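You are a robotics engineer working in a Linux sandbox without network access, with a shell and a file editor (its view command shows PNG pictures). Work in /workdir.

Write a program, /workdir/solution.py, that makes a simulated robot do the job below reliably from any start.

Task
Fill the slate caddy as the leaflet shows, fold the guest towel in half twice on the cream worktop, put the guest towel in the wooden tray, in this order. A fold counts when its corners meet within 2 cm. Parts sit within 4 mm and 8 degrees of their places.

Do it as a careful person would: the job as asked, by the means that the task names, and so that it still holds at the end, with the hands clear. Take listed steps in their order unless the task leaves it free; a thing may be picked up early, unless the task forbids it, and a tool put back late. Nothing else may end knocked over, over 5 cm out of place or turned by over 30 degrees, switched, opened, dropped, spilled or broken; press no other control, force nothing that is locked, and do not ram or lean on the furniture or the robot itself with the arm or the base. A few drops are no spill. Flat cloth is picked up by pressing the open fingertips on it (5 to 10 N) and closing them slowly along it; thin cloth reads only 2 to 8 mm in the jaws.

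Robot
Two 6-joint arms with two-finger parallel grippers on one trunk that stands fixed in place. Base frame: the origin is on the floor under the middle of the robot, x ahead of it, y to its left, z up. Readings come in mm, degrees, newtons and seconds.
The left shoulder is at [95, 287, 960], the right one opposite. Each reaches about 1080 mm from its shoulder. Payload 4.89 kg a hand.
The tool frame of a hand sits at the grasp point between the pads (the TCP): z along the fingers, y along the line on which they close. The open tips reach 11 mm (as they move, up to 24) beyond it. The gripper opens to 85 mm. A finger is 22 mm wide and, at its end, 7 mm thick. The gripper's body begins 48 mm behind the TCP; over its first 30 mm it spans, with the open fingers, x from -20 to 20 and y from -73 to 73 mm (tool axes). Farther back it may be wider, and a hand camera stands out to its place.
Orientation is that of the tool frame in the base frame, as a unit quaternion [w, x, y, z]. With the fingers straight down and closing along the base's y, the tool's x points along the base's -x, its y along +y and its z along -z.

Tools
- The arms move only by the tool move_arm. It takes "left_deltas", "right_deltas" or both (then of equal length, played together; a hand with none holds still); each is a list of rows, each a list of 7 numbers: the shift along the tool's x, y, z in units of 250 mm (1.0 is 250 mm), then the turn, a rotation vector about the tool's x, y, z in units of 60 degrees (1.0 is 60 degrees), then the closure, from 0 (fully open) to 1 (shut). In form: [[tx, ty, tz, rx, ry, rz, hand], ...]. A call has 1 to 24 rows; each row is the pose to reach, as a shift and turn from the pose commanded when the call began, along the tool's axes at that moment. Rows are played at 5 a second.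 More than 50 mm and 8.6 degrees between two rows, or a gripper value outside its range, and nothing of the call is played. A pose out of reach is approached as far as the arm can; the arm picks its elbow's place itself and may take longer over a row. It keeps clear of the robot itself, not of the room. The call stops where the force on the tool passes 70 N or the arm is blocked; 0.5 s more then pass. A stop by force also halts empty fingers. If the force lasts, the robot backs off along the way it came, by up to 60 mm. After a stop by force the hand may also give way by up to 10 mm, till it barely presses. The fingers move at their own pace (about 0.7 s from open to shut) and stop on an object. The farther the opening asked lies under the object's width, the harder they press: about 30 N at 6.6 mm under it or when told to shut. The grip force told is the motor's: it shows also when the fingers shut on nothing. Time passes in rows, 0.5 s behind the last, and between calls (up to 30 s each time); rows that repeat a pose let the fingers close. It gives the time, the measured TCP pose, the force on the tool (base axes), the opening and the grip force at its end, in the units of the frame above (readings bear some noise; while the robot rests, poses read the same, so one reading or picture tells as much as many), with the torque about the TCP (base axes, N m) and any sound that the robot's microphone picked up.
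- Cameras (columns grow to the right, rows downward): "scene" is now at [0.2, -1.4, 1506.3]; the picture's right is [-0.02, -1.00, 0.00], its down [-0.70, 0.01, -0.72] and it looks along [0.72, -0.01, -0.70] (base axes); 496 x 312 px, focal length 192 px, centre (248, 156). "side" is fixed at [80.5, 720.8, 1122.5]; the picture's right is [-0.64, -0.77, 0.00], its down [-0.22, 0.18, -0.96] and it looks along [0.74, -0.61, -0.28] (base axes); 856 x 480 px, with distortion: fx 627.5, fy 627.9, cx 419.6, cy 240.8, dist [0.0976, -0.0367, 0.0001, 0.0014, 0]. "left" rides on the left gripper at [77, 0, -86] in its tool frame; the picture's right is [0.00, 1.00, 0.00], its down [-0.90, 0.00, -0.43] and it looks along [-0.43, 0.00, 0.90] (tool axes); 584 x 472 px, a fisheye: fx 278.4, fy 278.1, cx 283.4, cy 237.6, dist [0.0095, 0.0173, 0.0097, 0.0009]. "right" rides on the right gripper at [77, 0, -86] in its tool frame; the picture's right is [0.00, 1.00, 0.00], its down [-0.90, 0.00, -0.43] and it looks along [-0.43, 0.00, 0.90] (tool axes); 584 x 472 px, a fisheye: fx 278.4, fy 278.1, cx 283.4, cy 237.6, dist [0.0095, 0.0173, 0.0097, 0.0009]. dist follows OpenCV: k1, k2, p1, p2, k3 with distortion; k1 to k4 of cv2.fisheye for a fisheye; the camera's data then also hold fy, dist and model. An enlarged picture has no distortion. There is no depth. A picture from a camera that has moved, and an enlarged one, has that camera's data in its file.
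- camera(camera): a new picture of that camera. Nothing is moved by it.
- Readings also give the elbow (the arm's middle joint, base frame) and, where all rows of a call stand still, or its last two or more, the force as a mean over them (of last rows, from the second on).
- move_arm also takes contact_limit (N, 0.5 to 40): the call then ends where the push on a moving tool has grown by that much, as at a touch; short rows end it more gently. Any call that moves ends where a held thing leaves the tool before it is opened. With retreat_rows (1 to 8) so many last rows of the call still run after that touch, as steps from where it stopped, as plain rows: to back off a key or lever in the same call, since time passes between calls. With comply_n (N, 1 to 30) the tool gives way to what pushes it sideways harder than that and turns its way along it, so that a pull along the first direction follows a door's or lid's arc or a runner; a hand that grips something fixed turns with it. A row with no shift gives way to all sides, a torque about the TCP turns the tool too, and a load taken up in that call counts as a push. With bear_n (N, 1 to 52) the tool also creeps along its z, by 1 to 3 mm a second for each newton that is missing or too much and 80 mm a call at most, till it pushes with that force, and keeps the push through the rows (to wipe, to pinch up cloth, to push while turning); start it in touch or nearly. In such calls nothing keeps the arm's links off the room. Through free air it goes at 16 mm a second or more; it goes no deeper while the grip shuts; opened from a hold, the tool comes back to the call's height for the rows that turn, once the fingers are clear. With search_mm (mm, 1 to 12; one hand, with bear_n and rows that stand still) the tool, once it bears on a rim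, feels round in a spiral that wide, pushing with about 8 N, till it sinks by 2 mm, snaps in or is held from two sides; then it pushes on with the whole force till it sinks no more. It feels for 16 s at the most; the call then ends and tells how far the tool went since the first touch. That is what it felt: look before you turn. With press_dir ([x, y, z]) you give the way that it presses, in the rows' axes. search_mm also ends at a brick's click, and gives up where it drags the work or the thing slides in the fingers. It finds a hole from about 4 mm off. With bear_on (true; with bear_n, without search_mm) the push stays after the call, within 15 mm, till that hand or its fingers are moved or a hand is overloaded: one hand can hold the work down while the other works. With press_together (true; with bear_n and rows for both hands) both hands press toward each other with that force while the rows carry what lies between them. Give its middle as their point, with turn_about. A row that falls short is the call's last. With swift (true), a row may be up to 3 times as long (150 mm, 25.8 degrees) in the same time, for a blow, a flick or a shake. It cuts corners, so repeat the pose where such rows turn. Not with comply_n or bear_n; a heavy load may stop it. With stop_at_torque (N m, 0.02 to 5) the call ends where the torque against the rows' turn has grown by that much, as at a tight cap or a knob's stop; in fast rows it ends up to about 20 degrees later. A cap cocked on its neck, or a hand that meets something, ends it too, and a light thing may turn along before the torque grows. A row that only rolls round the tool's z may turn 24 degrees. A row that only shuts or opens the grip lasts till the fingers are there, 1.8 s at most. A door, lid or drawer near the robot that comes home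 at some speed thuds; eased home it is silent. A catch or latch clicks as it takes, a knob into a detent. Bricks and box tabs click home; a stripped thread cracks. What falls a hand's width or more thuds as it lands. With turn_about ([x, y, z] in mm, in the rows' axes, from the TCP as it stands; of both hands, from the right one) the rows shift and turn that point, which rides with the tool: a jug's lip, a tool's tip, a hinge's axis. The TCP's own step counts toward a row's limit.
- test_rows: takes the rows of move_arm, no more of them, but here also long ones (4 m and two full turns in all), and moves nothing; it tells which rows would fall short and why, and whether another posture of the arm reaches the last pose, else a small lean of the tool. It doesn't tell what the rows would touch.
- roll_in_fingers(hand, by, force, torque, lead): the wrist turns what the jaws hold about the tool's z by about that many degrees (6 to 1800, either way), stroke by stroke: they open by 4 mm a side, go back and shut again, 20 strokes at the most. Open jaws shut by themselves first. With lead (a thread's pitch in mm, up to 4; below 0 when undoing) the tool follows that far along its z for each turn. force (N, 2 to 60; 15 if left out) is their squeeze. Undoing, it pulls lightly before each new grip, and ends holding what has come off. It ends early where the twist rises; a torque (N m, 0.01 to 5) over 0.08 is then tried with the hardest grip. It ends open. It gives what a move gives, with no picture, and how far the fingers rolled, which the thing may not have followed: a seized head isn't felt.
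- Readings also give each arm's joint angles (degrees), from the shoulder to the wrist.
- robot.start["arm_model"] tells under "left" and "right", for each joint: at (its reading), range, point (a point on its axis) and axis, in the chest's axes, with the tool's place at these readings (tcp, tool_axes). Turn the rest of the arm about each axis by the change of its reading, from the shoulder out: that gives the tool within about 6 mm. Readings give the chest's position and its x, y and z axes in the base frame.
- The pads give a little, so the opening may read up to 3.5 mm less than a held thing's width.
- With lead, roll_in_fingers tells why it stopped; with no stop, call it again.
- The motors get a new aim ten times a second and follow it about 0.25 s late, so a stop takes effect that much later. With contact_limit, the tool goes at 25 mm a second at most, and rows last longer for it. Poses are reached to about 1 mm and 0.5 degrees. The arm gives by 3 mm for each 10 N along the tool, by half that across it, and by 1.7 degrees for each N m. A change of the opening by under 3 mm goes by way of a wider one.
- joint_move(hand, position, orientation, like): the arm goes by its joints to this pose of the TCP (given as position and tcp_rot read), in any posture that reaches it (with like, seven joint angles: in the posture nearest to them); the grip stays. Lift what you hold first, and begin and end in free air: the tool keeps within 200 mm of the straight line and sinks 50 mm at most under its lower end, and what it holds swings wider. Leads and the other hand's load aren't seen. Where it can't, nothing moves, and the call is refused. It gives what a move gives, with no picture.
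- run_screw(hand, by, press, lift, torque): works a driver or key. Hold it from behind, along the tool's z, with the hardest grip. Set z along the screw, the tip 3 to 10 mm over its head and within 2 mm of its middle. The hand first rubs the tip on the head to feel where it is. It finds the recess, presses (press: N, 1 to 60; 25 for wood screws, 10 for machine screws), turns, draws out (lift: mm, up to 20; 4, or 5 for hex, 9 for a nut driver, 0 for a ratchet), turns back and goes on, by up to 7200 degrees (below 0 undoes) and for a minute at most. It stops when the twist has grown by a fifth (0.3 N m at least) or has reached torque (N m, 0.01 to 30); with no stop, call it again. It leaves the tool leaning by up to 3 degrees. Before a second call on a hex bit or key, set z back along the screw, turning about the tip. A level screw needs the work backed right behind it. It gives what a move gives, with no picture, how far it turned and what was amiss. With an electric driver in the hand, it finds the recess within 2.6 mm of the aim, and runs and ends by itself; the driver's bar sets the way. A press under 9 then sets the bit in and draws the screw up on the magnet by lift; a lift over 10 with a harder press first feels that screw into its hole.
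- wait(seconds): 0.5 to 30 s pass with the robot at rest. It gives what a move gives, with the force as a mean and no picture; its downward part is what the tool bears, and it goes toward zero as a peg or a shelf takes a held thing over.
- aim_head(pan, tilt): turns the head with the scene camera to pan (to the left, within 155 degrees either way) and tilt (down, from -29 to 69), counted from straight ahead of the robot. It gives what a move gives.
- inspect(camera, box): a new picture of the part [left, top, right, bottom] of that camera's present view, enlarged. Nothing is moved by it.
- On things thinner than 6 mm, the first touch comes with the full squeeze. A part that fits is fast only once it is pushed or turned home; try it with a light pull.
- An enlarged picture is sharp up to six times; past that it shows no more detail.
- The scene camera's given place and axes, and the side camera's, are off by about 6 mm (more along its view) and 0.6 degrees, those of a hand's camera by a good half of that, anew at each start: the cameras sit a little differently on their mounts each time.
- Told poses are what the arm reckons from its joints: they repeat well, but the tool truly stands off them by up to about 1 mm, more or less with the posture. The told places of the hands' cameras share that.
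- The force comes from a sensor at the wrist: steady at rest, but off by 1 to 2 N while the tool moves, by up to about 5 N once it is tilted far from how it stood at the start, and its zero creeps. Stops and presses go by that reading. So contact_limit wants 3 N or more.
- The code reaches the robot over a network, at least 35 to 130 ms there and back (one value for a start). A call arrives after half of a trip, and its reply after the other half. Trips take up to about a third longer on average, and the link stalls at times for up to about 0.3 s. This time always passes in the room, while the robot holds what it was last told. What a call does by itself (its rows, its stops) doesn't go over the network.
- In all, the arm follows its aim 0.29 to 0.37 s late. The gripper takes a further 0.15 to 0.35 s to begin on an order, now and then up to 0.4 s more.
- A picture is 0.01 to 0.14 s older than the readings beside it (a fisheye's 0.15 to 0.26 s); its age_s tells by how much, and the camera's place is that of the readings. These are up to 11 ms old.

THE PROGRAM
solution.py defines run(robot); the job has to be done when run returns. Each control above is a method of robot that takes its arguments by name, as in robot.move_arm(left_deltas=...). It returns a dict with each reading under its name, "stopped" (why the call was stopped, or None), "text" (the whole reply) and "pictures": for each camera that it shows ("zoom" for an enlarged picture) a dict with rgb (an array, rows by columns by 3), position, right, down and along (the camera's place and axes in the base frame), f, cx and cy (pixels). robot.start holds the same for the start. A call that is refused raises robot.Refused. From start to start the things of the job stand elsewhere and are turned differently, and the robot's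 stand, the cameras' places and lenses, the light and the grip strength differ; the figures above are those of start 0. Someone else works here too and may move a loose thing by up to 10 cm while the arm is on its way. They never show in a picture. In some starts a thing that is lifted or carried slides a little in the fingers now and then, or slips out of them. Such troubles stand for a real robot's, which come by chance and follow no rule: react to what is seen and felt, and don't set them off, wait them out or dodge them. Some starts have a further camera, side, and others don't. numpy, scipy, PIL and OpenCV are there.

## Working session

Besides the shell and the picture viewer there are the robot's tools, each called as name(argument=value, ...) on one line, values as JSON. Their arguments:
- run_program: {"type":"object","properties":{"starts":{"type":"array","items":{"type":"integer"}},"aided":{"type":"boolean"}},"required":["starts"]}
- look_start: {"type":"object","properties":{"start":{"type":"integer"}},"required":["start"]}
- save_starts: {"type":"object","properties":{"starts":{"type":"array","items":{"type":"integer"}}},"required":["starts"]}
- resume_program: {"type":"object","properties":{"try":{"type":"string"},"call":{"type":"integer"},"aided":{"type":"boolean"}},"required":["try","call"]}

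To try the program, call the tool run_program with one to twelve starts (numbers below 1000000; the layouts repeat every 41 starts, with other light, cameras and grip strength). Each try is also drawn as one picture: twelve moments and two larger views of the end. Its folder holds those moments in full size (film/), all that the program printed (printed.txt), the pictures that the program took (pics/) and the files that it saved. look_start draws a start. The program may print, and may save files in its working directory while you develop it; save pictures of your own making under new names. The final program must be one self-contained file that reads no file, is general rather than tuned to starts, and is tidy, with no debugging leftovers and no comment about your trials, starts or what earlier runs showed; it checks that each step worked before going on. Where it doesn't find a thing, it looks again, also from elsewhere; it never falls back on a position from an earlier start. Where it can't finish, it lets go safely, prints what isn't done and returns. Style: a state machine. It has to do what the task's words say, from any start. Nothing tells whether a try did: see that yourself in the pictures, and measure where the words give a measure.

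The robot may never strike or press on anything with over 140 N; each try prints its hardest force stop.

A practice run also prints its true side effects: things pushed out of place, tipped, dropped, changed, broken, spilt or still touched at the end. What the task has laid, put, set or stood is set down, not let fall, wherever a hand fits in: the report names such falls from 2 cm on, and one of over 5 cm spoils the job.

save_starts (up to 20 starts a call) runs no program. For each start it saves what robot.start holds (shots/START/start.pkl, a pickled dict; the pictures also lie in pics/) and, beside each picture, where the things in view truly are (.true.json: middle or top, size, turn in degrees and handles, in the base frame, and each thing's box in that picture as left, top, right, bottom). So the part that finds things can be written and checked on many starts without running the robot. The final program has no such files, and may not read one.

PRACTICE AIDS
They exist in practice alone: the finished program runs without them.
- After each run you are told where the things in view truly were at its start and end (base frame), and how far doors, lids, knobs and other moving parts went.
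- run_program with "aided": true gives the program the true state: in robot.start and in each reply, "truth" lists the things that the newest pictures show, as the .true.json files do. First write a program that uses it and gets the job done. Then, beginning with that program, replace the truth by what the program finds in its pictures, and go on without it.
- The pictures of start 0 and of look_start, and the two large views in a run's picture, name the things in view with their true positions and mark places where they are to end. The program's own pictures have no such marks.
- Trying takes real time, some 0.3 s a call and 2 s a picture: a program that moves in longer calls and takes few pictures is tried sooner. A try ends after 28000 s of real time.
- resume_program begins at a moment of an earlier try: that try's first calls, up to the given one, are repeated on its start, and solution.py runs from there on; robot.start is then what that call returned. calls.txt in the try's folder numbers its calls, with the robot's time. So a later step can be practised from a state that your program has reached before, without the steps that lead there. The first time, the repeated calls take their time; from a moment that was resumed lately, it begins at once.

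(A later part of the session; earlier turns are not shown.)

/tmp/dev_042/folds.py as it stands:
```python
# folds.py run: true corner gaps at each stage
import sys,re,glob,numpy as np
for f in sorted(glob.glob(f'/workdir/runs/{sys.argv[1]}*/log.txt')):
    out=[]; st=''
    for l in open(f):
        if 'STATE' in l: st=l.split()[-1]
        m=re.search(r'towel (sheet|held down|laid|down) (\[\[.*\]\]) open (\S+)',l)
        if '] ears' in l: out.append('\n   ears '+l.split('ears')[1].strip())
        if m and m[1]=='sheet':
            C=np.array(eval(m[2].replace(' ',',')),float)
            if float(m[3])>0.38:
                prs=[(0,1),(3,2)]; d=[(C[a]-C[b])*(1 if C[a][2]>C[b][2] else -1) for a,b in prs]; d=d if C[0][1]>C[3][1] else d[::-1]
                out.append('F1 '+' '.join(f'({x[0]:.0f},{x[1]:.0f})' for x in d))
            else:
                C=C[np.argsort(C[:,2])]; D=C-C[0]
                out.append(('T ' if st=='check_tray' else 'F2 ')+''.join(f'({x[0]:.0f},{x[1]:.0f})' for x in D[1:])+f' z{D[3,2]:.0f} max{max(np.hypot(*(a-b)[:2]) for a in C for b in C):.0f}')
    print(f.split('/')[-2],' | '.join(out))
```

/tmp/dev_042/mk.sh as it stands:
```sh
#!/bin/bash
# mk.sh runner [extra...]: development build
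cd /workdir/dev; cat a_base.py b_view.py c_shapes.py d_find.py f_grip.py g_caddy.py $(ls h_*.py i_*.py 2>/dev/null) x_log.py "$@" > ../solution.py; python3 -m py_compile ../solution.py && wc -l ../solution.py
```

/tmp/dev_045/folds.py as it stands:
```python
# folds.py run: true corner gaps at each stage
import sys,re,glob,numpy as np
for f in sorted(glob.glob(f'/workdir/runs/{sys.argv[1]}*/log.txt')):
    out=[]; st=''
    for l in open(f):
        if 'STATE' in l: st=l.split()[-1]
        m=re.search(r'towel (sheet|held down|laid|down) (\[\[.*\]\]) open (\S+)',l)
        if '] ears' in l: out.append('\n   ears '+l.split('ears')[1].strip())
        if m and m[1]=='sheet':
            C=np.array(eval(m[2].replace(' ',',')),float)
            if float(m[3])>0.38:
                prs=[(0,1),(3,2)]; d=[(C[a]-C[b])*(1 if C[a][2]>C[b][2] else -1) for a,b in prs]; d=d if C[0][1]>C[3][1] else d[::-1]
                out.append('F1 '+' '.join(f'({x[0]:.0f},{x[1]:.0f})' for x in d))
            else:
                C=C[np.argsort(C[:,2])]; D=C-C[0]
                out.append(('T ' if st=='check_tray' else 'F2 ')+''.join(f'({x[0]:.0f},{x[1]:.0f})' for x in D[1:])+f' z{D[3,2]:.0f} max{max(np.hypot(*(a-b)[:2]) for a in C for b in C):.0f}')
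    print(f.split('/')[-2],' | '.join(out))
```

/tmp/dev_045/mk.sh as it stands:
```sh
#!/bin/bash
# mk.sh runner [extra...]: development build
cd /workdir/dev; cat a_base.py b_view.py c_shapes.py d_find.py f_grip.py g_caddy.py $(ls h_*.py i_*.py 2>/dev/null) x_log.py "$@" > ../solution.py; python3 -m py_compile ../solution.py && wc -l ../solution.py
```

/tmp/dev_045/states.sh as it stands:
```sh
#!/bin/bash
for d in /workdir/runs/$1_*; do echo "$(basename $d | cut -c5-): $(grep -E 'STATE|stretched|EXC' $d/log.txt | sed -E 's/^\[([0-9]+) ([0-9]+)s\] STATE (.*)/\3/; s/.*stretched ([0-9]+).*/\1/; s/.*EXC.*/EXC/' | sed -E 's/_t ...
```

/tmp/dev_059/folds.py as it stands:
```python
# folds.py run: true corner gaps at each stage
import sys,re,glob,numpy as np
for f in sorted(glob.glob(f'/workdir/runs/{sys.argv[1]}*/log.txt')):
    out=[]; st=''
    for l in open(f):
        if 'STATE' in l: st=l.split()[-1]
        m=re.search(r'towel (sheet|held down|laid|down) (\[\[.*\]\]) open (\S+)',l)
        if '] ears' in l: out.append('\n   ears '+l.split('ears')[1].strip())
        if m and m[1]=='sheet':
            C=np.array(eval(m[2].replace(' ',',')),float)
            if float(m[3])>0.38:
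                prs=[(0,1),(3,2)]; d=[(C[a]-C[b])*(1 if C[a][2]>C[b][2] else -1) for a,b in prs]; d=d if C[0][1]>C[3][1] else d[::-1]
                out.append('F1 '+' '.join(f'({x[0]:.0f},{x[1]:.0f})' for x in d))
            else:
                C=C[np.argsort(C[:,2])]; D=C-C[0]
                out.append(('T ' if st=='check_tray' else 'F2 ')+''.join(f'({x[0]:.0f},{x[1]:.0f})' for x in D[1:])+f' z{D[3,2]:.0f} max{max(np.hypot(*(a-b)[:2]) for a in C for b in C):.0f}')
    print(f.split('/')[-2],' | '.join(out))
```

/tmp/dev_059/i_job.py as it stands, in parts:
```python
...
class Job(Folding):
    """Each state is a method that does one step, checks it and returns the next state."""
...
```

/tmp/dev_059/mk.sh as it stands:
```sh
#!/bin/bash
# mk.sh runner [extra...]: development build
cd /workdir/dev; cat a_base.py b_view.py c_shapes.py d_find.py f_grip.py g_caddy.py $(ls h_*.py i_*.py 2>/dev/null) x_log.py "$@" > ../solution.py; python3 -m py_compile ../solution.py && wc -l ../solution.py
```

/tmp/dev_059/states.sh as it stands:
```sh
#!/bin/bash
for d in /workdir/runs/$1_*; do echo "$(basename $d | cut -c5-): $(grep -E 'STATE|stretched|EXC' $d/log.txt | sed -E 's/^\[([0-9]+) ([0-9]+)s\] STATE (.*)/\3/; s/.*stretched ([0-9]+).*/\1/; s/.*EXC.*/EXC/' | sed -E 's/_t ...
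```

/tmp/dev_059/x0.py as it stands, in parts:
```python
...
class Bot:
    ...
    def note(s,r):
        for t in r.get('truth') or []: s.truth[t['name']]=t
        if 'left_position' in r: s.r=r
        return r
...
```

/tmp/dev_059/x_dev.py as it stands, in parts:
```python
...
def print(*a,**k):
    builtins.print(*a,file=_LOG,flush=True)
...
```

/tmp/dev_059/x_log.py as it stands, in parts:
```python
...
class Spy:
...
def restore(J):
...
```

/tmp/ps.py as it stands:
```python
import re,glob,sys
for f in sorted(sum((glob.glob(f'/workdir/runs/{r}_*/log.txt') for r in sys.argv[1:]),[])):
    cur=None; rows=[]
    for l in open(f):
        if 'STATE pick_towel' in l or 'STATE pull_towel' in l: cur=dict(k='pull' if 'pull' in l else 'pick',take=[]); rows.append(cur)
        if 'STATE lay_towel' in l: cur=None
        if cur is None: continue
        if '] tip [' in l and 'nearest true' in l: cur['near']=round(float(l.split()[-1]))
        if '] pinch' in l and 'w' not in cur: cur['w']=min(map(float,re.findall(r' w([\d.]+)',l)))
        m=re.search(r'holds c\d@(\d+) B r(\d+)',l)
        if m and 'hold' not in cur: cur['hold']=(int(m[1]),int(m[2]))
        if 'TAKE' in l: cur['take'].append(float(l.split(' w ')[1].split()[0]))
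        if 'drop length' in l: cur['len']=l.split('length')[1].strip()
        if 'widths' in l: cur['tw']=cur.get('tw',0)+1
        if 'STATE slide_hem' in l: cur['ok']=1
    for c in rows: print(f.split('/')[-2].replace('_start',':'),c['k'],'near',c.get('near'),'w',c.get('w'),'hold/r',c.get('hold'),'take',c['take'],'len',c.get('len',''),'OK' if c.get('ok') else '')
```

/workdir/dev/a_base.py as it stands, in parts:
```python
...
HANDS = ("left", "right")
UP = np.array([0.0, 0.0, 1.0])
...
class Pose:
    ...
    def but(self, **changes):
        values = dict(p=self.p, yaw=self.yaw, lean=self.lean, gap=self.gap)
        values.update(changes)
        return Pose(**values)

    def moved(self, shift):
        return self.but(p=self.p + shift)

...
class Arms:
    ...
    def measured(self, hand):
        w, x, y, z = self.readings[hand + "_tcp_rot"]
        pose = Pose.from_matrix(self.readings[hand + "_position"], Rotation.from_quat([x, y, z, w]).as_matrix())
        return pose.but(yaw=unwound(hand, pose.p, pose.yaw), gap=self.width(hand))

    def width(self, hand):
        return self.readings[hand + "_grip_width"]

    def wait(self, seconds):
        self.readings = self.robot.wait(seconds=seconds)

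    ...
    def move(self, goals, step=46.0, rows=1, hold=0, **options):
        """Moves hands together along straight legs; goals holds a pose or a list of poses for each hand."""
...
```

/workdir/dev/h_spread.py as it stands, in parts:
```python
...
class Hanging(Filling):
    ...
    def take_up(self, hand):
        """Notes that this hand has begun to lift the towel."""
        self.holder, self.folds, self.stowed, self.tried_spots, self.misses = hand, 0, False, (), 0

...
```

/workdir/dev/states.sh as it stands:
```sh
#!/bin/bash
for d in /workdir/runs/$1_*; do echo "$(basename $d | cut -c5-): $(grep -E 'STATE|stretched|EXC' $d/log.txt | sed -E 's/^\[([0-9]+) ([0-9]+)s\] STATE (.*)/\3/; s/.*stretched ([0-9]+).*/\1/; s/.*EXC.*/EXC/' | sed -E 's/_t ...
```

run_program(starts=[58,59,62,63,65,68], aided=true)

```text
start 58: the program ran to its end; ended at 445 s after 246 calls; force stops 0; side effects: hk towel is still touched; picture: runs/060_start58/film.png
truly, at the start (base frame, mm): slate caddy middle [776.0, 280.0, 753.0], turned -81.0 degrees; mini shampoo middle [743.0, 447.0, 780.0], turned 53.0 degrees; mini conditioner middle [756.0, 384.0, 780.0], turned 79.0 degrees; mini lotion middle [859.0, 509.0, 780.0], turned -7.0 degrees; mini shower gel middle [602.0, 499.0, 780.0], turned 117.0 degrees; guest soap middle [652.0, 644.0, 770.0], turned -176.0 degrees; dental kit middle [696.0, 396.0, 782.0], turned 173.0 degrees; guest towel middle [755.0, 42.0, 761.0], its own corners [[822.0, 105.0, 743.0], [702.0, 38.0, 743.0], [653.0, -35.0, 749.0], [854.0, 44.0, 743.0]], 26% lying open; cream worktop top [955.0, 100.0, 740.0], turned -90.0 degrees; towel tray top [770.0, -235.0, 746.0], turned -90.0 degrees; wooden tray middle [770.0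, -235.0, 751.0], turned -90.0 degrees
truly, at the end (base frame, mm): slate caddy middle [776.0, 280.0, 753.0], turned -81.0 degrees; mini shampoo middle [743.0, 447.0, 780.0], turned 53.0 degrees; mini conditioner middle [756.0, 384.0, 780.0], turned 79.0 degrees; mini lotion middle [859.0, 509.0, 780.0], turned -7.0 degrees; mini shower gel middle [602.0, 499.0, 780.0], turned 117.0 degrees; guest soap middle [652.0, 644.0, 770.0], turned -176.0 degrees; dental kit middle [696.0, 396.0, 782.0], turned 173.0 degrees; guest towel middle [719.0, 42.0, 758.0], its own corners [[684.0, -28.0, 754.0], [581.0, 48.0, 739.0], [572.0, 28.0, 740.0], [637.0, -3.0, 763.0]], 25% lying open; cream worktop top [955.0, 100.0, 740.0], turned -90.0 degrees; towel tray top [770.0, -235.0, 746.0], turned -90.0 degrees; leaflet middle [1105.0, 120.0, 873.0], turned -78.0 degrees; wooden tray middle [770.0, -235.0, 751.0], turned -90.0 degrees

start 59: the program ran to its end; ended at 437 s after 272 calls; force stops 0; side effects: none; picture: runs/060_start59/film.png
truly, at the start (base frame, mm): slate caddy middle [791.0, 137.0, 753.0], turned 79.0 degrees; mini shampoo middle [795.0, 412.0, 780.0], turned -44.0 degrees; mini conditioner middle [961.0, 276.0, 780.0], turned 162.0 degrees; mini lotion middle [668.0, 376.0, 780.0], turned -26.0 degrees; mini shower gel middle [879.0, 234.0, 780.0], turned 123.0 degrees; guest soap middle [872.0, 316.0, 770.0], turned -121.0 degrees; dental kit middle [667.0, 279.0, 782.0], turned -18.0 degrees; guest towel middle [728.0, -157.0, 762.0], its own corners [[787.0, -91.0, 743.0], [674.0, -167.0, 743.0], [632.0, -246.0, 750.0], [816.0, -139.0, 743.0]], 26% lying open; cream worktop top [955.0, -100.0, 740.0], turned -90.0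 degrees; towel tray top [770.0, -435.0, 746.0], turned -90.0 degrees
truly, at the end (base frame, mm): slate caddy middle [791.0, 137.0, 753.0], turned 79.0 degrees; mini shampoo middle [795.0, 412.0, 780.0], turned -44.0 degrees; mini conditioner middle [961.0, 276.0, 780.0], turned 162.0 degrees; mini lotion middle [668.0, 376.0, 780.0], turned -26.0 degrees; mini shower gel middle [879.0, 234.0, 780.0], turned 123.0 degrees; guest soap middle [872.0, 316.0, 770.0], turned -121.0 degrees; dental kit middle [667.0, 279.0, 782.0], turned -18.0 degrees; guest towel middle [810.0, -135.0, 755.0], its own corners [[738.0, -302.0, 748.0], [763.0, -26.0, 743.0], [837.0, -154.0, 749.0], [707.0, -209.0, 743.0]], 38% lying open; cream worktop top [955.0, -100.0, 740.0], turned -90.0 degrees; towel tray top [770.0, -435.0, 746.0], turned -90.0 degrees; wooden tray middle [770.0, -435.0, 751.0], turned -90.0 degrees; leaflet middle [1069.0, 7.0, 873.0], turned -84.0 degrees

start 62: the program ran to its end; ended at 433 s after 229 calls; force stops 0; side effects: none; picture: runs/060_start62/film.png
truly, at the start (base frame, mm): slate caddy middle [810.0, 249.0, 753.0], turned -73.0 degrees; mini shampoo middle [952.0, 486.0, 780.0], turned 113.0 degrees; mini conditioner middle [766.0, 536.0, 780.0], turned -155.0 degrees; mini lotion middle [981.0, 398.0, 780.0], turned -153.0 degrees; mini shower gel middle [793.0, 463.0, 780.0], turned -86.0 degrees; guest soap middle [829.0, 400.0, 770.0], turned -165.0 degrees; dental kit middle [752.0, 350.0, 782.0], turned -142.0 degrees; guest towel middle [817.0, -30.0, 762.0], its own corners [[836.0, 56.0, 743.0], [774.0, -65.0, 743.0], [773.0, -155.0, 758.0], [878.0, 22.0, 745.0]], 26% lying open; cream worktop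 top [1005.0, 0.0, 740.0], turned -90.0 degrees; towel tray top [820.0, -335.0, 746.0], turned -90.0 degrees
truly, at the end (base frame, mm): slate caddy middle [810.0, 249.0, 753.0], turned -73.0 degrees; mini shampoo middle [952.0, 486.0, 780.0], turned 113.0 degrees; mini conditioner middle [766.0, 536.0, 780.0], turned -155.0 degrees; mini lotion middle [981.0, 398.0, 780.0], turned -153.0 degrees; mini shower gel middle [793.0, 463.0, 780.0], turned -86.0 degrees; guest soap middle [829.0, 400.0, 770.0], turned -165.0 degrees; dental kit middle [752.0, 350.0, 782.0], turned -142.0 degrees; guest towel middle [775.0, 20.0, 752.0], its own corners [[673.0, 84.0, 754.0], [674.0, 79.0, 761.0], [674.0, 78.0, 743.0], [677.0, 85.0, 749.0]], 27% lying open; cream worktop top [1005.0, 0.0, 740.0], turned -90.0 degrees; towel tray top [820.0, -335.0, 746.0], turned -90.0 degrees

start 63: the program ran to its end; ended at 337 s after 185 calls; force stops 0; side effects: none; picture: runs/060_start63/film.png
truly, at the start (base frame, mm): slate caddy middle [849.0, 155.0, 753.0], turned 57.0 degrees; mini shampoo middle [787.0, 319.0, 780.0], turned 6.0 degrees; mini conditioner middle [783.0, 399.0, 780.0], turned -155.0 degrees; mini lotion middle [641.0, 297.0, 780.0], turned -75.0 degrees; mini shower gel middle [838.0, 455.0, 780.0], turned -163.0 degrees; guest soap middle [899.0, 460.0, 770.0], turned 171.0 degrees; dental kit middle [952.0, 342.0, 782.0], turned -152.0 degrees; guest towel middle [758.0, -118.0, 761.0], its own corners [[801.0, -34.0, 743.0], [706.0, -136.0, 743.0], [679.0, -221.0, 749.0], [843.0, -84.0, 744.0]], 26% lying open; cream worktop top [955.0, -100.0, 740.0], turned -90.0 degrees; towel tray top [770.0, -435.0, 746.0], turned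 -90.0 degrees; wooden tray middle [770.0, -435.0, 751.0], turned -90.0 degrees
truly, at the end (base frame, mm): slate caddy middle [849.0, 155.0, 753.0], turned 57.0 degrees; mini shampoo middle [787.0, 319.0, 780.0], turned 6.0 degrees; mini conditioner middle [783.0, 399.0, 780.0], turned -155.0 degrees; mini lotion middle [641.0, 297.0, 780.0], turned -75.0 degrees; mini shower gel middle [838.0, 455.0, 780.0], turned -163.0 degrees; guest soap middle [899.0, 460.0, 770.0], turned 171.0 degrees; dental kit middle [952.0, 342.0, 782.0], turned -152.0 degrees; guest towel middle [773.0, -436.0, 758.0], its own corners [[671.0, -372.0, 755.0], [669.0, -373.0, 749.0], [673.0, -379.0, 767.0], [677.0, -366.0, 761.0]], 27% lying open; cream worktop top [955.0, -100.0, 740.0], turned -90.0 degrees; towel tray top [770.0, -435.0, 746.0], turned -90.0 degrees

start 65: the program ran to its end; ended at 441 s after 245 calls; force stops 0; side effects: none; picture: runs/060_start65/film.png
truly, at the start (base frame, mm): slate caddy middle [828.0, 96.0, 753.0], turned 80.0 degrees; mini shampoo middle [740.0, 373.0, 780.0], turned -148.0 degrees; mini conditioner middle [709.0, 219.0, 780.0], turned -169.0 degrees; mini lotion middle [810.0, 232.0, 780.0], turned -49.0 degrees; mini shower gel middle [789.0, 477.0, 780.0], turned 165.0 degrees; guest soap middle [896.0, 209.0, 770.0], turned 161.0 degrees; dental kit middle [940.0, 322.0, 782.0], turned -166.0 degrees; guest towel middle [794.0, -116.0, 761.0], its own corners [[830.0, -31.0, 743.0], [746.0, -140.0, 743.0], [725.0, -228.0, 750.0], [876.0, -73.0, 744.0]], 26% lying open; cream worktop top [955.0, -100.0, 740.0], turned -90.0 degrees; towel tray top [770.0, -435.0, 746.0], turned -90.0 degrees;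 wooden tray middle [770.0, -435.0, 751.0], turned -90.0 degrees
truly, at the end (base frame, mm): slate caddy middle [828.0, 96.0, 753.0], turned 80.0 degrees; mini shampoo middle [740.0, 373.0, 780.0], turned -148.0 degrees; mini conditioner middle [709.0, 219.0, 780.0], turned -169.0 degrees; mini lotion middle [810.0, 232.0, 780.0], turned -49.0 degrees; mini shower gel middle [789.0, 477.0, 780.0], turned 165.0 degrees; guest soap middle [896.0, 209.0, 770.0], turned 161.0 degrees; dental kit middle [940.0, 322.0, 782.0], turned -166.0 degrees; guest towel middle [671.0, -95.0, 751.0], its own corners [[574.0, -29.0, 744.0], [574.0, -31.0, 738.0], [569.0, -38.0, 762.0], [573.0, -26.0, 753.0]], 27% lying open; cream worktop top [955.0, -100.0, 740.0], turned -90.0 degrees; towel tray top [770.0, -435.0, 746.0], turned -90.0 degrees; wooden tray middle [770.0, -435.0, 751.0], turned -90.0 degrees; leaflet middle [1092.0, -47.0, 873.0], turned -88.0 degrees

start 68: the program ran to its end; ended at 437 s after 224 calls; force stops 0; side effects: hk towel is still touched; picture: runs/060_start68/film.png
truly, at the start (base frame, mm): slate caddy middle [800.0, 205.0, 753.0], turned -90.0 degrees; mini shampoo middle [746.0, 324.0, 780.0], turned -166.0 degrees; mini conditioner middle [667.0, 375.0, 780.0], turned -2.0 degrees; mini lotion middle [820.0, 63.0, 780.0], turned 173.0 degrees; mini shower gel middle [656.0, 326.0, 780.0], turned 58.0 degrees; guest soap middle [864.0, 289.0, 770.0], turned -125.0 degrees; dental kit middle [898.0, 353.0, 782.0], turned 147.0 degrees; guest towel middle [839.0, -161.0, 762.0], its own corners [[864.0, -79.0, 743.0], [795.0, -195.0, 743.0], [790.0, -284.0, 749.0], [896.0, -115.0, 745.0]], 25% lying open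; cream worktop top [955.0, -100.0, 740.0], turned -90.0 degrees; towel tray top [770.0, -435.0, 746.0], turned -90.0 degrees; wooden tray middle [770.0, -435.0, 751.0], turned -90.0 degrees
truly, at the end (base frame, mm): slate caddy middle [800.0, 205.0, 753.0], turned -90.0 degrees; mini shampoo middle [746.0, 324.0, 780.0], turned -166.0 degrees; mini conditioner middle [667.0, 375.0, 780.0], turned -2.0 degrees; mini lotion middle [806.0, 24.0, 754.0], turned -171.0 degrees; mini shower gel middle [656.0, 326.0, 780.0], turned 58.0 degrees; guest soap middle [864.0, 289.0, 770.0], turned -125.0 degrees; dental kit middle [898.0, 353.0, 782.0], turned 147.0 degrees; guest towel middle [773.0, -429.0, 761.0], its own corners [[685.0, -359.0, 776.0], [675.0, -367.0, 778.0], [674.0, -369.0, 772.0], [670.0, -378.0, 772.0]], 25% lying open; cream worktop top [955.0, -100.0, 740.0], turned -90.0 degrees; towel tray top [770.0, -435.0, 746.0], turned -90.0 degrees; wooden tray middle [770.0, -435.0, 751.0], turned -90.0 degrees
```

```bash
cd /workdir; python3 dev/folds.py 060; dev/states.sh 060 | cut -c1-700; grep -A60 "STATE fold_lengthwise" runs/060_start58/log.txt | cut -c1-230 | head -70
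```

```text
060_start58 
060_start59 
060_start62 F1 (4,6) (-5,11) | F1 (4,7) (-6,10) | F2 (4,8)(0,7)(0,3) z18 max9 | F2 (3,7)(-1,6)(0,1) z18 max8
060_start63 F1 (0,2) (0,4) | F1 (-1,1) (0,3) | F2 (-1,1)(4,6)(-2,-7) z21 max14 | F2 (0,2)(4,6)(-1,-7) z18 max14 | F2 (-1,1)(4,6)(-2,-8) z21 max15 | T (2,1)(8,7)(4,-6) z18 max14
060_start65 F1 (-1,1) (-2,5) | F1 (-1,1) (-4,5) | F2 (0,2)(-1,5)(-5,-6) z24 max12 | F2 (1,2)(0,5)(-3,-7) z22 max12
060_start68 F1 (4,6) (-4,10) | F1 (4,7) (-5,9) | F2 (4,7)(1,10)(8,13) z22 max15 | F2 (4,8)(1,9)(9,13) z21 max16 | F2 (4,8)(0,9)(8,12) z21 max14
start58:  pick pick pick seek drop examine pick pick seek take untwist 256 233 205 191 238 examine pick pick pick pick pull_out drop examine 
start59:  pick pick pick pick seek take seek take drop examine pick seek drop examine pick pick pick 
start62:  pick pick pick pick pick pick pull_out drop examine pick seek take untwist 245 examine slide_hem clamp_hem st 262 lay F1 chk slide chk F2 draw_in chk slide 
start63:  pick seek take untwist 232 210 205 examine slide_hem clamp_hem st 257 lay F1 chk slide chk F2 draw_in chk slide chk stow carry lay_in_tray check_tray check_caddy 
start65:  pick pick seek drop examine pick seek take untwist 258 236 217 229 examine slide_hem clamp_hem st 254 lay F1 chk slide chk F2 draw_in chk slide chk 
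start68:  pick seek drop examine pick seek take untwist 253 examine slide_hem clamp_hem st 264 lay F1 chk slide chk F2 draw_in chk slide chk stow carry lay_in_tray check_tray 
```

```bash
cd /workdir; for s in 58 59 62 65; do echo == $s; grep -h "tip \|lifted\|pinch l" runs/059_start$s/log.txt runs/058_start$s/log.txt 2>/dev/null | head -3 | cut -c1-200; echo --; grep "tip \|lifted\|pinch l" runs/060_start$s/log.txt | head -12 | cut -c1-200; done; python3 /tmp/ps.py 059 060 049 | tail -70
```

```text
== 58
[140 198s] tip [653.4 -37.7 750.0] 81.6 [[652.5 -35.7 750.0] 83.3] nearest true 0.86
[143 206s] pinch l [299, 740, 1060] F[0.5, 0.0, 0.1] w41.6 r [667, -38, 764] F[-2.0, -1.0, 8.7] w4.8
[144 207s] lifted w 4.80
--
[28 37s] tip [653.4 -37.9 750.0] 81.6 [[652.0 -36.3 750.0] 81.5] nearest true 1.63
[31 48s] pinch l [301, 740, 1060] F[0.5, -0.2, 0.4] w85.1 r [666, -38, 764] F[0.2, -0.4, 5.8] w7.0
[31 48s] lifted w 7.00
[39 62s] tip [728.7 -94.1 750.0] 114.7 [[729.3 -96.0 750.0] 95.9] nearest true 99.2
[42 69s] pinch l [300, 740, 1059] F[0.3, -0.1, -0.3] w85.1 r [728, -82, 768] F[0.8, 0.8, 6.0] w9.3
[42 69s] lifted w 9.30
[51 83s] tip [807.8 156.1 750.0] 72.5 [[813.3 156.0 750.0] 93.0] nearest true 51.8
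[54 91s] pinch l [805, 145, 766] F[0.3, -1.3, 6.2] w6.1 r [331, -660, 1060] F[0.1, 0.2, 0.2] w50.6
[55 93s] lifted w 5.10
[109 184s] tip [717.6 -43.0 750.0] 95.7 [[715.7 -43.9 750.0] 94.4] nearest true 57.2
[112 191s] pinch l [300, 741, 1060] F[0.2, -0.6, 0.0] w59.5 r [729, -36, 769] F[0.6, 2.1, 7.4] w8.3
[112 191s] lifted w 8.30
== 59
[141 205s] tip [634.1 -250.5 750.0] 75.8 [[632.0 -247.2 750.0] 82.9] nearest true 1.16
[144 214s] pinch l [300, 740, 1061] F[-0.3, 0.3, -0.1] w41.2 r [646, -247, 764] F[-1.9, -0.6, 8.0] w3.9
[145 215s] lifted w 3.90
--
[28 38s] tip [634.3 -251.3 750.0] 75.7 [[632.0 -247.3 750.0] 82.7] nearest true 1.29
[31 53s] pinch l [300, 740, 1060] F[-0.3, -0.5, 0.5] w85.1 r [647, -248, 764] F[-2.0, -0.2, 8.2] w6.9
[31 53s] lifted w 6.90
[39 66s] tip [752.1 -29.2 750.0] 40.1 [[759.5 -25.6 750.0] 86.6] nearest true 71.0
[42 82s] pinch l [300, 740, 1060] F[-0.2, -0.3, 0.1] w85.1 r [755, -38, 764] F[-0.9, -0.8, 7.3] w6.4
[42 82s] lifted w 6.40
[51 96s] tip [682.1 -84.1 750.0] 89.9 [[684.3 -81.7 750.0] 118.4] nearest true 86.9
[54 104s] pinch l [300, 740, 1060] F[0.1, -0.3, 0.5] w85.1 r [698, -86, 773] F[-1.1, 0.5, 7.7] w11.5
[54 104s] lifted w 11.5
[62 117s] tip [849.0 -188.9 750.0] 83.3 [[836.1 -184.6 750.0] 83.1] nearest true 51.3
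[65 124s] pinch l [300, 740, 1060] F[-0.1, -0.1, 0.4] w85.1 r [824, -179, 767] F[-1.4, -1.6, 7.8] w5.5
[66 125s] lifted w 4.80
== 62
[161 236s] tip [785.7 -158.3 750.0] 60.1 [[776.6 -155.2 750.0] 80.2] nearest true 3.57
[164 243s] pinch l [300, 740, 1060] F[-0.2, 0.1, 0.0] w41.0 r [790, -149, 767] F[0.0, 0.4, 7.8] w5.0
[165 244s] lifted w 4.70
--
[28 36s] tip [785.7 -158.1 750.0] 57.9 [[776.7 -155.3 750.0] 81.0] nearest true 3.67
[31 48s] pinch l [300, 740, 1060] F[-0.3, 0.3, 0.0] w85.3 r [790, -148, 767] F[0.3, 1.9, 6.2] w7.6
[31 48s] lifted w 7.60
[39 61s] tip [790.2 95.2 750.0] 95.6 [[789.6 95.4 750.0] 94.8] nearest true 60.9
[42 73s] pinch l [793, 81, 764] F[0.6, 0.4, 6.2] w7.9 r [329, -659, 1062] F[-0.3, 0.1, 0.4] w49.7
[42 73s] lifted w 7.90
[51 88s] tip [869.9 -162.8 750.0] 115.4 [[848.4 -166.0 750.0] 114.1] nearest true 83.1
[54 95s] pinch l [300, 740, 1060] F[-0.6, 0.2, 0.7] w50.0 r [847, -152, 767] F[-1.3, -0.4, 8.0] w6.8
[54 95s] lifted w 6.80
[62 109s] tip [742.3 19.5 750.0] 104.8 [[744.9 21.9 750.0] 99.0] nearest true 91.0
[65 116s] pinch l [300, 740, 1060] F[-0.1, -0.2, 0.1] w50.0 r [759, 19, 773] F[1.0, 1.4, 8.0] w9.7
[65 116s] lifted w 9.70
== 65
[57 96s] tip in [-1 -1] False [1.00 -0.30 -0.80] e[-1.32 0.71 0.00] y0.7
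[146 217s] tip [730.4 -232.4 750.0] 63.7 [[726.7 -228.0 750.0] 84.3] nearest true 1.74
[149 229s] pinch l [300, 740, 1059] F[0.9, -0.6, -0.1] w41.2 r [741, -224, 765] F[-2.2, 2.3, 8.4] w5.6
--
[28 38s] tip [729.4 -231.7 750.0] 64.9 [[726.4 -227.8 750.0] 83.1] nearest true 1.37
[31 50s] pinch l [300, 740, 1060] F[0.4, -0.2, -0.1] w85.2 r [740, -224, 765] F[-1.5, 2.4, 5.6] w6.8
[31 50s] lifted w 6.80
[39 64s] tip [785.9 3.66 750.0] 83.3 [[785.2 12.1 750.0] 64.5] nearest true 62.1
[42 71s] pinch l [300, 740, 1060] F[0.4, 0.0, 0.5] w85.2 r [795, 2, 772] F[0.8, -0.3, 7.2] w5.2
[43 73s] lifted w 3.20
[112 177s] tip [656.3 -181.1 750.0] 92.6 [[660.1 -179.8 750.0] 90.8] nearest true 2.24
[115 188s] pinch l [300, 740, 1060] F[0.9, -0.4, -0.4] w46.4 r [673, -185, 765] F[-2.4, -1.1, 8.1] w5.2
[116 189s] lifted w 5.20
[219 386s] pinch l [569, -290, 745] F[2.7, 1.1, 3.8] w5.2 r [756, -272, 769] F[-4.8, -4.2, 10.9] w11.6
059:60 pick near 128 w 12.5 hold/r None take [] len  
059:60 pick near 1 w 5.1 hold/r (16, 10) take [] len 452.6 true 494.9 
059:60 pick near 108 w 3.5 hold/r (114, 58) take [] len 447.6 true 450.0 
059:60 pick near 121 w 6.7 hold/r None take [] len  
059:60 pick near 2 w 5.1 hold/r (24, 57) take [2.9] len  
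059:60 pick near 72 w 6.1 hold/r (51, 67) take [4.0] len  OK
059:62 pick near 4 w 5.0 hold/r (14, 58) take [2.9] len  OK
059:63 pick near 3 w 4.8 hold/r (16, 33) take [2.8] len  OK
059:64 pick near 2 w 3.5 hold/r (12, 60) take [6.4] len  
059:64 pick near 3 w 3.5 hold/r (15, 40) take [] len 395.0 true 468.8 
059:64 pick near 2 w 4.0 hold/r (24, 14) take [0.0] len 458.4 true 462.9 
059:64 pick near 1 w 4.0 hold/r (13, 31) take [] len 490.0 true 486.6 
059:64 pick near 1 w 4.0 hold/r (20, 47) take [0.0] len 453.1 true 477.1 
059:64 pick near 1 w 4.5 hold/r (14, 66) take [4.8] len  
059:64 pick near 0 w 3.2 hold/r (23, 59) take [3.2] len  OK
059:65 pick near 2 w 5.6 hold/r (17, 49) take [2.8] len  OK
059:67 pick near 2 w 4.0 hold/r (16, 49) take [4.0] len  
059:67 pick near 1 w 5.5 hold/r (21, 75) take [2.9] len  OK
059:68 pick near 3 w 4.3 hold/r (24, 48) take [2.6] len  OK
059:69 pick near 3 w 4.4 hold/r (15, 90) take [2.7] len  OK
059:70 pick near 1 w 5.9 hold/r (18, 7) take [] len 439.8 true 489.1 
059:70 pick near 1 w 6.3 hold/r None take [] len  
059:70 pick near 124 w 7.9 hold/r None take [] len  
059:70 pick near 1 w 4.0 hold/r (19, 27) take [] len 454.9 true 497.1 
059:70 pick near 122 w 3.6 hold/r (98, 69) take [] len 465.7 true 449.0 
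059:70 pick near 88 w 7.9 hold/r None take [] len  
059:70 pick near 9 w 3.3 hold/r (19, 48) take [3.3] len  OK
059:71 pick near 3 w 4.7 hold/r (17, 21) take [] len 430.0 true 483.3 
059:71 pick near 1 w 4.3 hold/r (18, 23) take [2.9] len  
059:71 pick near 111 w None hold/r None take [] len  
059:71 pick near 1 w 7.2 hold/r None take [] len  
059:71 pick near 54 w 6.8 hold/r None take [] len  
059:71 pick near 98 w 4.7 hold/r (94, 54) take [] len 400.5 true 432.3 
059:71 pick near 1 w 6.1 hold/r (8, 29) take [] len 479.4 true 499.2 
059:71 pick near 121 w 4.0 hold/r (96, 34) take [] len 462.2 true 444.0 
059:71 pick near 1 w 4.7 hold/r (27, 79) take [3.2] len  OK
059:72 pick near 3 w 5.6 hold/r (14, 29) take [] len 419.9 true 478.8 
059:72 pick near 2 w 4.8 hold/r (18, 81) take [4.0] len  OK
060:58 pick near 2 w 7.0 hold/r None take [] len  
060:58 pick near 99 w 9.3 hold/r None take [] len  
060:58 pick near 52 w 6.1 hold/r (81, 15) take [] len 490.0 true 411.5 
060:58 pick near 57 w 8.3 hold/r None take [] len  
060:58 pick near 1 w 3.8 hold/r (15, 48) take [3.2] len  
060:58 pick near 13 w 15.4 hold/r None take [] len  
060:58 pick near 60 w 7.0 hold/r None take [] len  
060:58 pick near 1 w 6.4 hold/r None take [] len  
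060:58 pick near None w None hold/r None take [] len  
060:58 pull near None w 4.5 hold/r None take [] len 260.0 true 278.3 
060:59 pick near 1 w 6.9 hold/r None take [] len  
060:59 pick near 71 w 6.4 hold/r None take [] len  
060:59 pick near 87 w 11.5 hold/r None take [] len  
060:59 pick near 51 w 5.5 hold/r (42, 34) take [0.0, 0.0] len 446.8 true 433.3 
060:59 pick near 2 w 3.9 hold/r (27, 35) take [] len 487.6 true 500.9 
060:59 pick near 90 w 7.6 hold/r None take [] len  
060:59 pick near 2 w 6.4 hold/r None take [] len  
060:59 pick near None w None hold/r None take [] len  
060:62 pick near 4 w 7.6 hold/r None take [] len  
060:62 pick near 61 w 7.9 hold/r None take [] len  
060:62 pick near 83 w 6.8 hold/r None take [] len  
060:62 pick near 91 w 9.7 hold/r None take [] len  
060:62 pick near 67 w 6.8 hold/r None take [] len  
060:62 pick near None w None hold/r None take [] len  
060:62 pull near None w 7.2 hold/r None take [] len 309.2 true 272.0 
060:62 pick near 1 w 4.3 hold/r (31, 73) take [3.2] len  OK
060:63 pick near 3 w 5.2 hold/r (16, 37) take [2.8] len  OK
060:65 pick near 1 w 6.8 hold/r None take [] len  
060:65 pick near 62 w 5.2 hold/r (82, 42) take [] len 490.0 true 481.2 
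060:65 pick near 2 w 5.2 hold/r (12, 65) take [3.2] len  OK
060:68 pick near 2 w 5.6 hold/r (29, 48) take [] len 453.7 true 487.7 
060:68 pick near 0 w 5.9 hold/r (13, 93) take [3.3] len  OK
```

```bash
cd /workdir; sed -n '26,34p' runs/060_start59/calls.txt | cut -c1-420; echo; sed -n '139,147p' runs/059_start59/calls.txt | cut -c1-420; grep "towel heap" runs/060_start59/log.txt runs/059_start59/log.txt | head -3; grep "towel heap" runs/059_start59/log.txt
```

```text
26 33.9 s inspect
27 38.1 s move_arm
28 38.2 s camera
29 39.5 s move_arm
30 42.3 s move_arm
31 52.9 s move_arm
32 53.9 s move_arm
33 55.9 s move_arm
34 60.7 s move_arm

139 201.2 s inspect
140 205.3 s move_arm
141 205.5 s camera
142 206.7 s move_arm
143 209.5 s move_arm
144 213.7 s move_arm
145 214.9 s move_arm
146 218.4 s move_arm
147 224.0 s move_arm
runs/060_start59/log.txt:[26 34s]     towel heap [[787 -91 743] [674 -167 743] [632 -246 750] [816 -139 743]] open 0.26 top 803.0
runs/060_start59/log.txt:[37 61s]     towel heap [[787 -91 743] [674 -168 743] [632 -249 765] [816 -139 743]] open 0.26 top 803.0
runs/060_start59/log.txt:[49 91s]     towel heap [[784 -94 743] [674 -168 743] [632 -248 764] [816 -139 743]] open 0.26 top 803.0
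[139 201s]     towel heap [[787 -91 743] [674 -167 743] [632 -246 750] [816 -139 743]] open 0.26 top 803.0
```

```bash
cd /workdir; cat > /tmp/pd.py <<'E'
import sys,re,glob,numpy as np
for d in sorted(sum((glob.glob(f'/workdir/runs/{r}_*') for r in sys.argv[1:]),[])):
    T={int(l.split()[0]):float(l.split()[1]) for l in open(d+'/calls.txt') if l[0].isdigit()}
    L=open(d+'/log.txt').read().split('\n'); out=[]; near=None
    for i,l in enumerate(L):
        if '] tip [' in l: near=float(l.split()[-1])
        if '] pinch l' in l and 'lifted' in L[i+1]:
            n=int(l[1:].split()[0]); hs=re.findall(r'([lr]) \[([^\]]*)\] F\[([^\]]*)\] w([\d.]+)',l); h=min(hs,key=lambda h:float(h[1].split(',')[2]))
            if near is not None and near<10: out.append(f"{h[0]} t{T[n]:.0f} d{T[n-1]-T[n-2]:.1f}+{T[n]-T[n-1]:.1f} z{h[1].split(',')[2].strip()} F{h[2].split(',')[2].strip()} w{h[3]}")
    print(d.split('/')[-1].replace('_start',':'),' | '.join(out))
E
python3 /tmp/pd.py 058 059 060 049 045
```

```text
045:17 
045:19 
045:24 
045:36 
045:39 
045:41 
045:44 
045:49 
045:5 
045:51 
045:53 
045:55 
049:19 r t47 d2.8+7.3 z765 F6.9 w4.4
049:36 r t50 d2.8+7.4 z764 F7.4 w5.7
049:41 r t162 d2.7+6.9 z765 F7.6 w6.8 | r t569 d2.9+7.3 z764 F6.5 w3.2
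049:44 r t67 d2.9+3.1 z764 F8.3 w4.1
049:49 r t49 d2.8+7.1 z764 F6.4 w5.2
049:53 r t49 d2.8+7.7 z764 F7.0 w5.2
049:57 r t44 d2.8+3.3 z764 F7.2 w3.9
049:61 r t50 d2.8+7.7 z766 F6.5 w8.1 | r t74 d2.9+7.3 z764 F7.0 w6.5 | r t172 d2.8+2.7 z766 F6.7 w4.3
049:66 r t54 d2.8+11.9 z764 F6.9 w5.6
049:74 r t43 d2.7+3.1 z765 F7.0 w4.4
049:76 r t48 d2.6+7.7 z767 F6.8 w7.2 | l t184 d2.8+12.0 z764 F8.1 w4.0
049:81 r t46 d2.8+7.0 z764 F6.9 w4.4
058:58 r t206 d2.9+3.8 z764 F8.7 w4.8
059:59 r t214 d2.8+4.2 z764 F8.0 w3.9
059:60 r t205 d2.8+3.0 z764 F7.2 w5.6 | r t345 d2.9+3.7 z764 F6.3 w5.1 | r t559 d2.7+3.3 z766 F7.9 w5.1
059:62 r t243 d2.7+2.5 z767 F7.8 w5.0
059:63 r t280 d2.9+4.1 z765 F7.7 w4.8
059:64 r t224 d2.9+8.2 z764 F7.7 w3.5 | r t394 d2.9+4.5 z764 F8.4 w3.5 | l t547 d2.8+3.0 z764 F7.1 w4.0 | l t678 d2.8+2.8 z765 F6.9 w4.0 | l t804 d2.8+3.8 z764 F7.1 w4.0 | l t1010 d2.8+2.8 z766 F7.0 w4.5 | l t1081 d2.8+3.2 z767 F6.6 w3.2
059:65 r t229 d2.8+7.7 z765 F8.4 w5.6
059:67 r t211 d2.8+2.8 z764 F7.0 w4.0 | r t404 d2.7+7.0 z766 F6.9 w5.5
059:68 r t215 d2.8+4.8 z768 F7.6 w4.3
059:69 r t212 d2.8+2.7 z764 F7.1 w4.4
059:70 r t394 d2.8+7.1 z764 F6.8 w5.9 | r t493 d2.7+7.3 z767 F7.3 w6.3 | r t537 d2.7+3.1 z764 F7.0 w4.0 | r t754 d2.7+3.1 z764 F7.9 w3.3
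059:71 r t219 d2.8+3.5 z765 F6.0 w4.7 | r t318 d2.7+3.4 z767 F7.5 w4.3 | r t445 d2.7+6.9 z767 F7.5 w7.2 | r t596 d2.7+3.2 z768 F5.6 w6.1 | r t812 d2.6+7.2 z767 F7.4 w4.7
059:72 r t250 d2.8+2.7 z766 F6.9 w5.6 | r t347 d2.8+2.7 z766 F6.6 w4.8
060:58 r t48 d2.8+7.3 z764 F5.8 w7.0 | l t214 d2.7+3.5 z764 F5.5 w3.8 | r t400 d2.7+6.9 z766 F6.9 w6.4 | r t423 d2.7+3.1 z767 F7.6 w4.5
060:59 r t53 d2.8+10.6 z764 F8.2 w6.9 | r t304 d2.8+4.2 z766 F7.2 w3.9 | r t435 d2.7+7.6 z767 F6.5 w6.4
060:62 r t48 d2.7+7.1 z767 F6.2 w7.6 | r t212 d2.6+5.5 z769 F8.3 w4.3
060:63 r t44 d2.8+2.5 z764 F8.9 w5.2
060:65 r t50 d2.8+7.6 z765 F5.6 w6.8 | r t188 d2.7+7.1 z765 F8.1 w5.2
060:68 r t47 d2.8+4.6 z767 F6.5 w5.6 | r t157 d2.8+7.6 z766 F6.8 w5.9
```

```bash
cd /workdir; python3 /tmp/ps.py 037 039 040 045 049 058 059 060 | awk '$4!="None" && $4<10 && $8!="None"' | sort -k6,6n | awk '{ok=($NF=="OK")?1:0; b=($6<4)?"<4":($6<4.6)?"4-4.6":($6<5.3)?"4.6-5.3":($6<6.25)?"5.3-6.2":($6<8)?"6.2-8":">8"; n[b]++; s[b]+=ok; if($6>6.2) print} END{for(b in n) print b, s[b]"/"n[b]}'; echo; python3 /tmp/ps.py 037 039 040 045 049 058 059 060 | awk '$4!="None" && $4>=10 && $8!="None" {n++; s+=($NF=="OK")} END{print "non-corner", s"/"n}'
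```

```text
049:61 pick near 2 w 6.5 hold/r (17, 30) take [] len 439.6 true 482.4 
037:20 pick near 1 w 7.1 hold/r (19, 70) take [2.3] len  
045:44 pick near 2 w 7.7 hold/r (18, 49) take [] len 490.0 true 488.4 
045:44 pick near 3 w 7.9 hold/r (114, 46) take [] len 479.1 true 444.9 
4.6-5.3 11/19
4-4.6 25/33
<4 6/14
6.2-8 0/4
5.3-6.2 6/12

non-corner 1/24
```

```bash
cd /workdir; cat dev/r_pick.py; cat /tmp/ps.py | head -30; cat > dev/r_hold.py <<'E'

STOP=('slide_hem','drop_towel','pick_towel'); T_MAX=2000
def restore_hold(J,state):
    import glob
    J.arms.wait(0.5); r=S.r; best=None
    for d in glob.glob('/workdir/runs/060_*'):
        for l in open(d+'/log.txt'):
            if '] pinch l' in l:
                P=np.array([eval(x) for x in __import__('re').findall(r'[lr] (\[[^\]]*\]) F',l)]); e=np.abs(P-[r[h+'_position'] for h in HANDS]).sum()+abs(float(l.split()[1][:-2])-r['t'])
                if best is None or e<best[0]: best=(e,d,int(l[1:].split()[0]))
    e,d,n=best; f=max(f for f in glob.glob(d+'/snap_*.pkl') if int(f[-8:-4])<n); note('HOLD',e,f)
    real=glob.glob; glob.glob=lambda p:[f]
    restore(J); glob.glob=real
    hand=min(HANDS,key=lambda h:J.arms.measured(h).p[2])
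    J.arms.aim[hand]=J.arms.measured(hand).but(gap=0)
    J.arms.move({hand: J.arms.aim[hand].moved(UP * 40)}, step=20); note('lifted w',J.arms.width(hand))
    J.take_up(hand); return J.raise_towel
def run(robot):
    global S
    S=Spy(robot); J=Job(S); S.job=J; Job.part=None; S.first=restore_hold
    J.run(); note('end',time.time()-S.t0)
E
dev/mk.sh r_hold.py
```

```text
STOP=('slide_hem','drop_towel'); T_MAX=620
def run(robot):
    global S
    S=Spy(robot); J=Job(S); S.job=J
    J.choose_part=J.pick_towel; J.read_leaflet=J.note_parts=lambda v:None; Job.part=None
    J.run(); note('end',time.time()-S.t0)
import re,glob,sys
for f in sorted(sum((glob.glob(f'/workdir/runs/{r}_*/log.txt') for r in sys.argv[1:]),[])):
    cur=None; rows=[]
    for l in open(f):
        if 'STATE pick_towel' in l or 'STATE pull_towel' in l: cur=dict(k='pull' if 'pull' in l else 'pick',take=[]); rows.append(cur)
        if 'STATE lay_towel' in l: cur=None
        if cur is None: continue
        if '] tip [' in l and 'nearest true' in l: cur['near']=round(float(l.split()[-1]))
        if '] pinch' in l and 'w' not in cur: cur['w']=min(map(float,re.findall(r' w([\d.]+)',l)))
        m=re.search(r'holds c\d@(\d+) B r(\d+)',l)
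        if m and 'hold' not in cur: cur['hold']=(int(m[1]),int(m[2]))
        if 'TAKE' in l: cur['take'].append(float(l.split(' w ')[1].split()[0]))
        if 'drop length' in l: cur['len']=l.split('length')[1].strip()
        if 'widths' in l: cur['tw']=cur.get('tw',0)+1
        if 'STATE slide_hem' in l: cur['ok']=1
    for c in rows: print(f.split('/')[-2].replace('_start',':'),c['k'],'near',c.get('near'),'w',c.get('w'),'hold/r',c.get('hold'),'take',c['take'],'len',c.get('len',''),'OK' if c.get('ok') else '')
2783 ../solution.py
```

resume_program(try="060_start58", call=31, aided=true)

```text
start 58: the program ran to its end; ended at 120 s after 47 calls; force stops 0; side effects: none; picture: runs/061_start58/film.png
truly, at the start (base frame, mm): slate caddy middle [776.0, 280.0, 753.0], turned -81.0 degrees; mini shampoo middle [743.0, 447.0, 780.0], turned 53.0 degrees; mini conditioner middle [756.0, 384.0, 780.0], turned 79.0 degrees; mini lotion middle [859.0, 509.0, 780.0], turned -7.0 degrees; mini shower gel middle [602.0, 499.0, 780.0], turned 117.0 degrees; guest soap middle [652.0, 644.0, 770.0], turned -176.0 degrees; dental kit middle [696.0, 396.0, 782.0], turned 173.0 degrees; guest towel middle [755.0, 42.0, 761.0], its own corners [[822.0, 105.0, 743.0], [702.0, 38.0, 743.0], [653.0, -35.0, 749.0], [854.0, 44.0, 743.0]], 26% lying open; cream worktop top [955.0, 100.0, 740.0], turned -90.0 degrees; towel tray top [770.0, -235.0, 746.0], turned -90.0 degrees; wooden tray middle [770.0, -235.0, 751.0], turned -90.0 degrees
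truly, at the end (base frame, mm): slate caddy middle [776.0, 280.0, 753.0], turned -81.0 degrees; mini shampoo middle [743.0, 447.0, 780.0], turned 53.0 degrees; mini conditioner middle [756.0, 384.0, 780.0], turned 79.0 degrees; mini lotion middle [859.0, 509.0, 780.0], turned -7.0 degrees; mini shower gel middle [602.0, 499.0, 780.0], turned 117.0 degrees; guest soap middle [652.0, 644.0, 770.0], turned -176.0 degrees; dental kit middle [696.0, 396.0, 782.0], turned 173.0 degrees; guest towel middle [800.0, 36.0, 745.0], its own corners [[607.0, 167.0, 743.0], [927.0, 108.0, 749.0], [852.0, -106.0, 748.0], [631.0, -105.0, 743.0]], 76% lying open; cream worktop top [955.0, 100.0, 740.0], turned -90.0 degrees; towel tray top [770.0, -235.0, 746.0], turned -90.0 degrees
```

resume_program(try="060_start59", call=31, aided=true)

```text
start 59: the program ran to its end; ended at 113 s after 33 calls; force stops 0; side effects: none; picture: runs/062_start59/film.png
truly, at the start (base frame, mm): slate caddy middle [791.0, 137.0, 753.0], turned 79.0 degrees; mini shampoo middle [795.0, 412.0, 780.0], turned -44.0 degrees; mini conditioner middle [961.0, 276.0, 780.0], turned 162.0 degrees; mini lotion middle [668.0, 376.0, 780.0], turned -26.0 degrees; mini shower gel middle [879.0, 234.0, 780.0], turned 123.0 degrees; guest soap middle [872.0, 316.0, 770.0], turned -121.0 degrees; dental kit middle [667.0, 279.0, 782.0], turned -18.0 degrees; guest towel middle [728.0, -157.0, 762.0], its own corners [[787.0, -91.0, 743.0], [674.0, -167.0, 743.0], [632.0, -246.0, 750.0], [816.0, -139.0, 743.0]], 26% lying open; cream worktop top [955.0, -100.0, 740.0], turned -90.0 degrees; towel tray top [770.0, -435.0, 746.0], turned -90.0 degrees
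truly, at the end (base frame, mm): slate caddy middle [791.0, 137.0, 753.0], turned 79.0 degrees; mini shampoo middle [795.0, 412.0, 780.0], turned -44.0 degrees; mini conditioner middle [961.0, 276.0, 780.0], turned 162.0 degrees; mini lotion middle [668.0, 376.0, 780.0], turned -26.0 degrees; mini shower gel middle [879.0, 234.0, 780.0], turned 123.0 degrees; guest soap middle [872.0, 316.0, 770.0], turned -121.0 degrees; dental kit middle [667.0, 279.0, 782.0], turned -18.0 degrees; guest towel middle [805.0, -165.0, 745.0], its own corners [[615.0, -35.0, 743.0], [828.0, -33.0, 749.0], [858.0, -307.0, 747.0], [637.0, -306.0, 743.0]], 76% lying open; cream worktop top [955.0, -100.0, 740.0], turned -90.0 degrees; towel tray top [770.0, -435.0, 746.0], turned -90.0 degrees
```

resume_program(try="060_start62", call=31, aided=true)

```text
start 62: the program ran to its end; ended at 106 s after 37 calls; force stops 0; side effects: none; picture: runs/063_start62/film.png
truly, at the start (base frame, mm): slate caddy middle [810.0, 249.0, 753.0], turned -73.0 degrees; mini shampoo middle [952.0, 486.0, 780.0], turned 113.0 degrees; mini conditioner middle [766.0, 536.0, 780.0], turned -155.0 degrees; mini lotion middle [981.0, 398.0, 780.0], turned -153.0 degrees; mini shower gel middle [793.0, 463.0, 780.0], turned -86.0 degrees; guest soap middle [829.0, 400.0, 770.0], turned -165.0 degrees; dental kit middle [752.0, 350.0, 782.0], turned -142.0 degrees; guest towel middle [817.0, -30.0, 762.0], its own corners [[836.0, 56.0, 743.0], [774.0, -65.0, 743.0], [773.0, -155.0, 758.0], [878.0, 22.0, 745.0]], 26% lying open; cream worktop top [1005.0, 0.0, 740.0], turned -90.0 degrees; towel tray top [820.0, -335.0, 746.0], turned -90.0 degrees
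truly, at the end (base frame, mm): slate caddy middle [810.0, 249.0, 753.0], turned -73.0 degrees; mini shampoo middle [952.0, 486.0, 780.0], turned 113.0 degrees; mini conditioner middle [766.0, 536.0, 780.0], turned -155.0 degrees; mini lotion middle [981.0, 398.0, 780.0], turned -153.0 degrees; mini shower gel middle [793.0, 463.0, 780.0], turned -86.0 degrees; guest soap middle [829.0, 400.0, 770.0], turned -165.0 degrees; dental kit middle [752.0, 350.0, 782.0], turned -142.0 degrees; guest towel middle [860.0, -73.0, 745.0], its own corners [[664.0, 53.0, 743.0], [973.0, -6.0, 755.0], [919.0, -212.0, 748.0], [694.0, -220.0, 743.0]], 76% lying open; cream worktop top [1005.0, 0.0, 740.0], turned -90.0 degrees; towel tray top [820.0, -335.0, 746.0], turned -90.0 degrees
```

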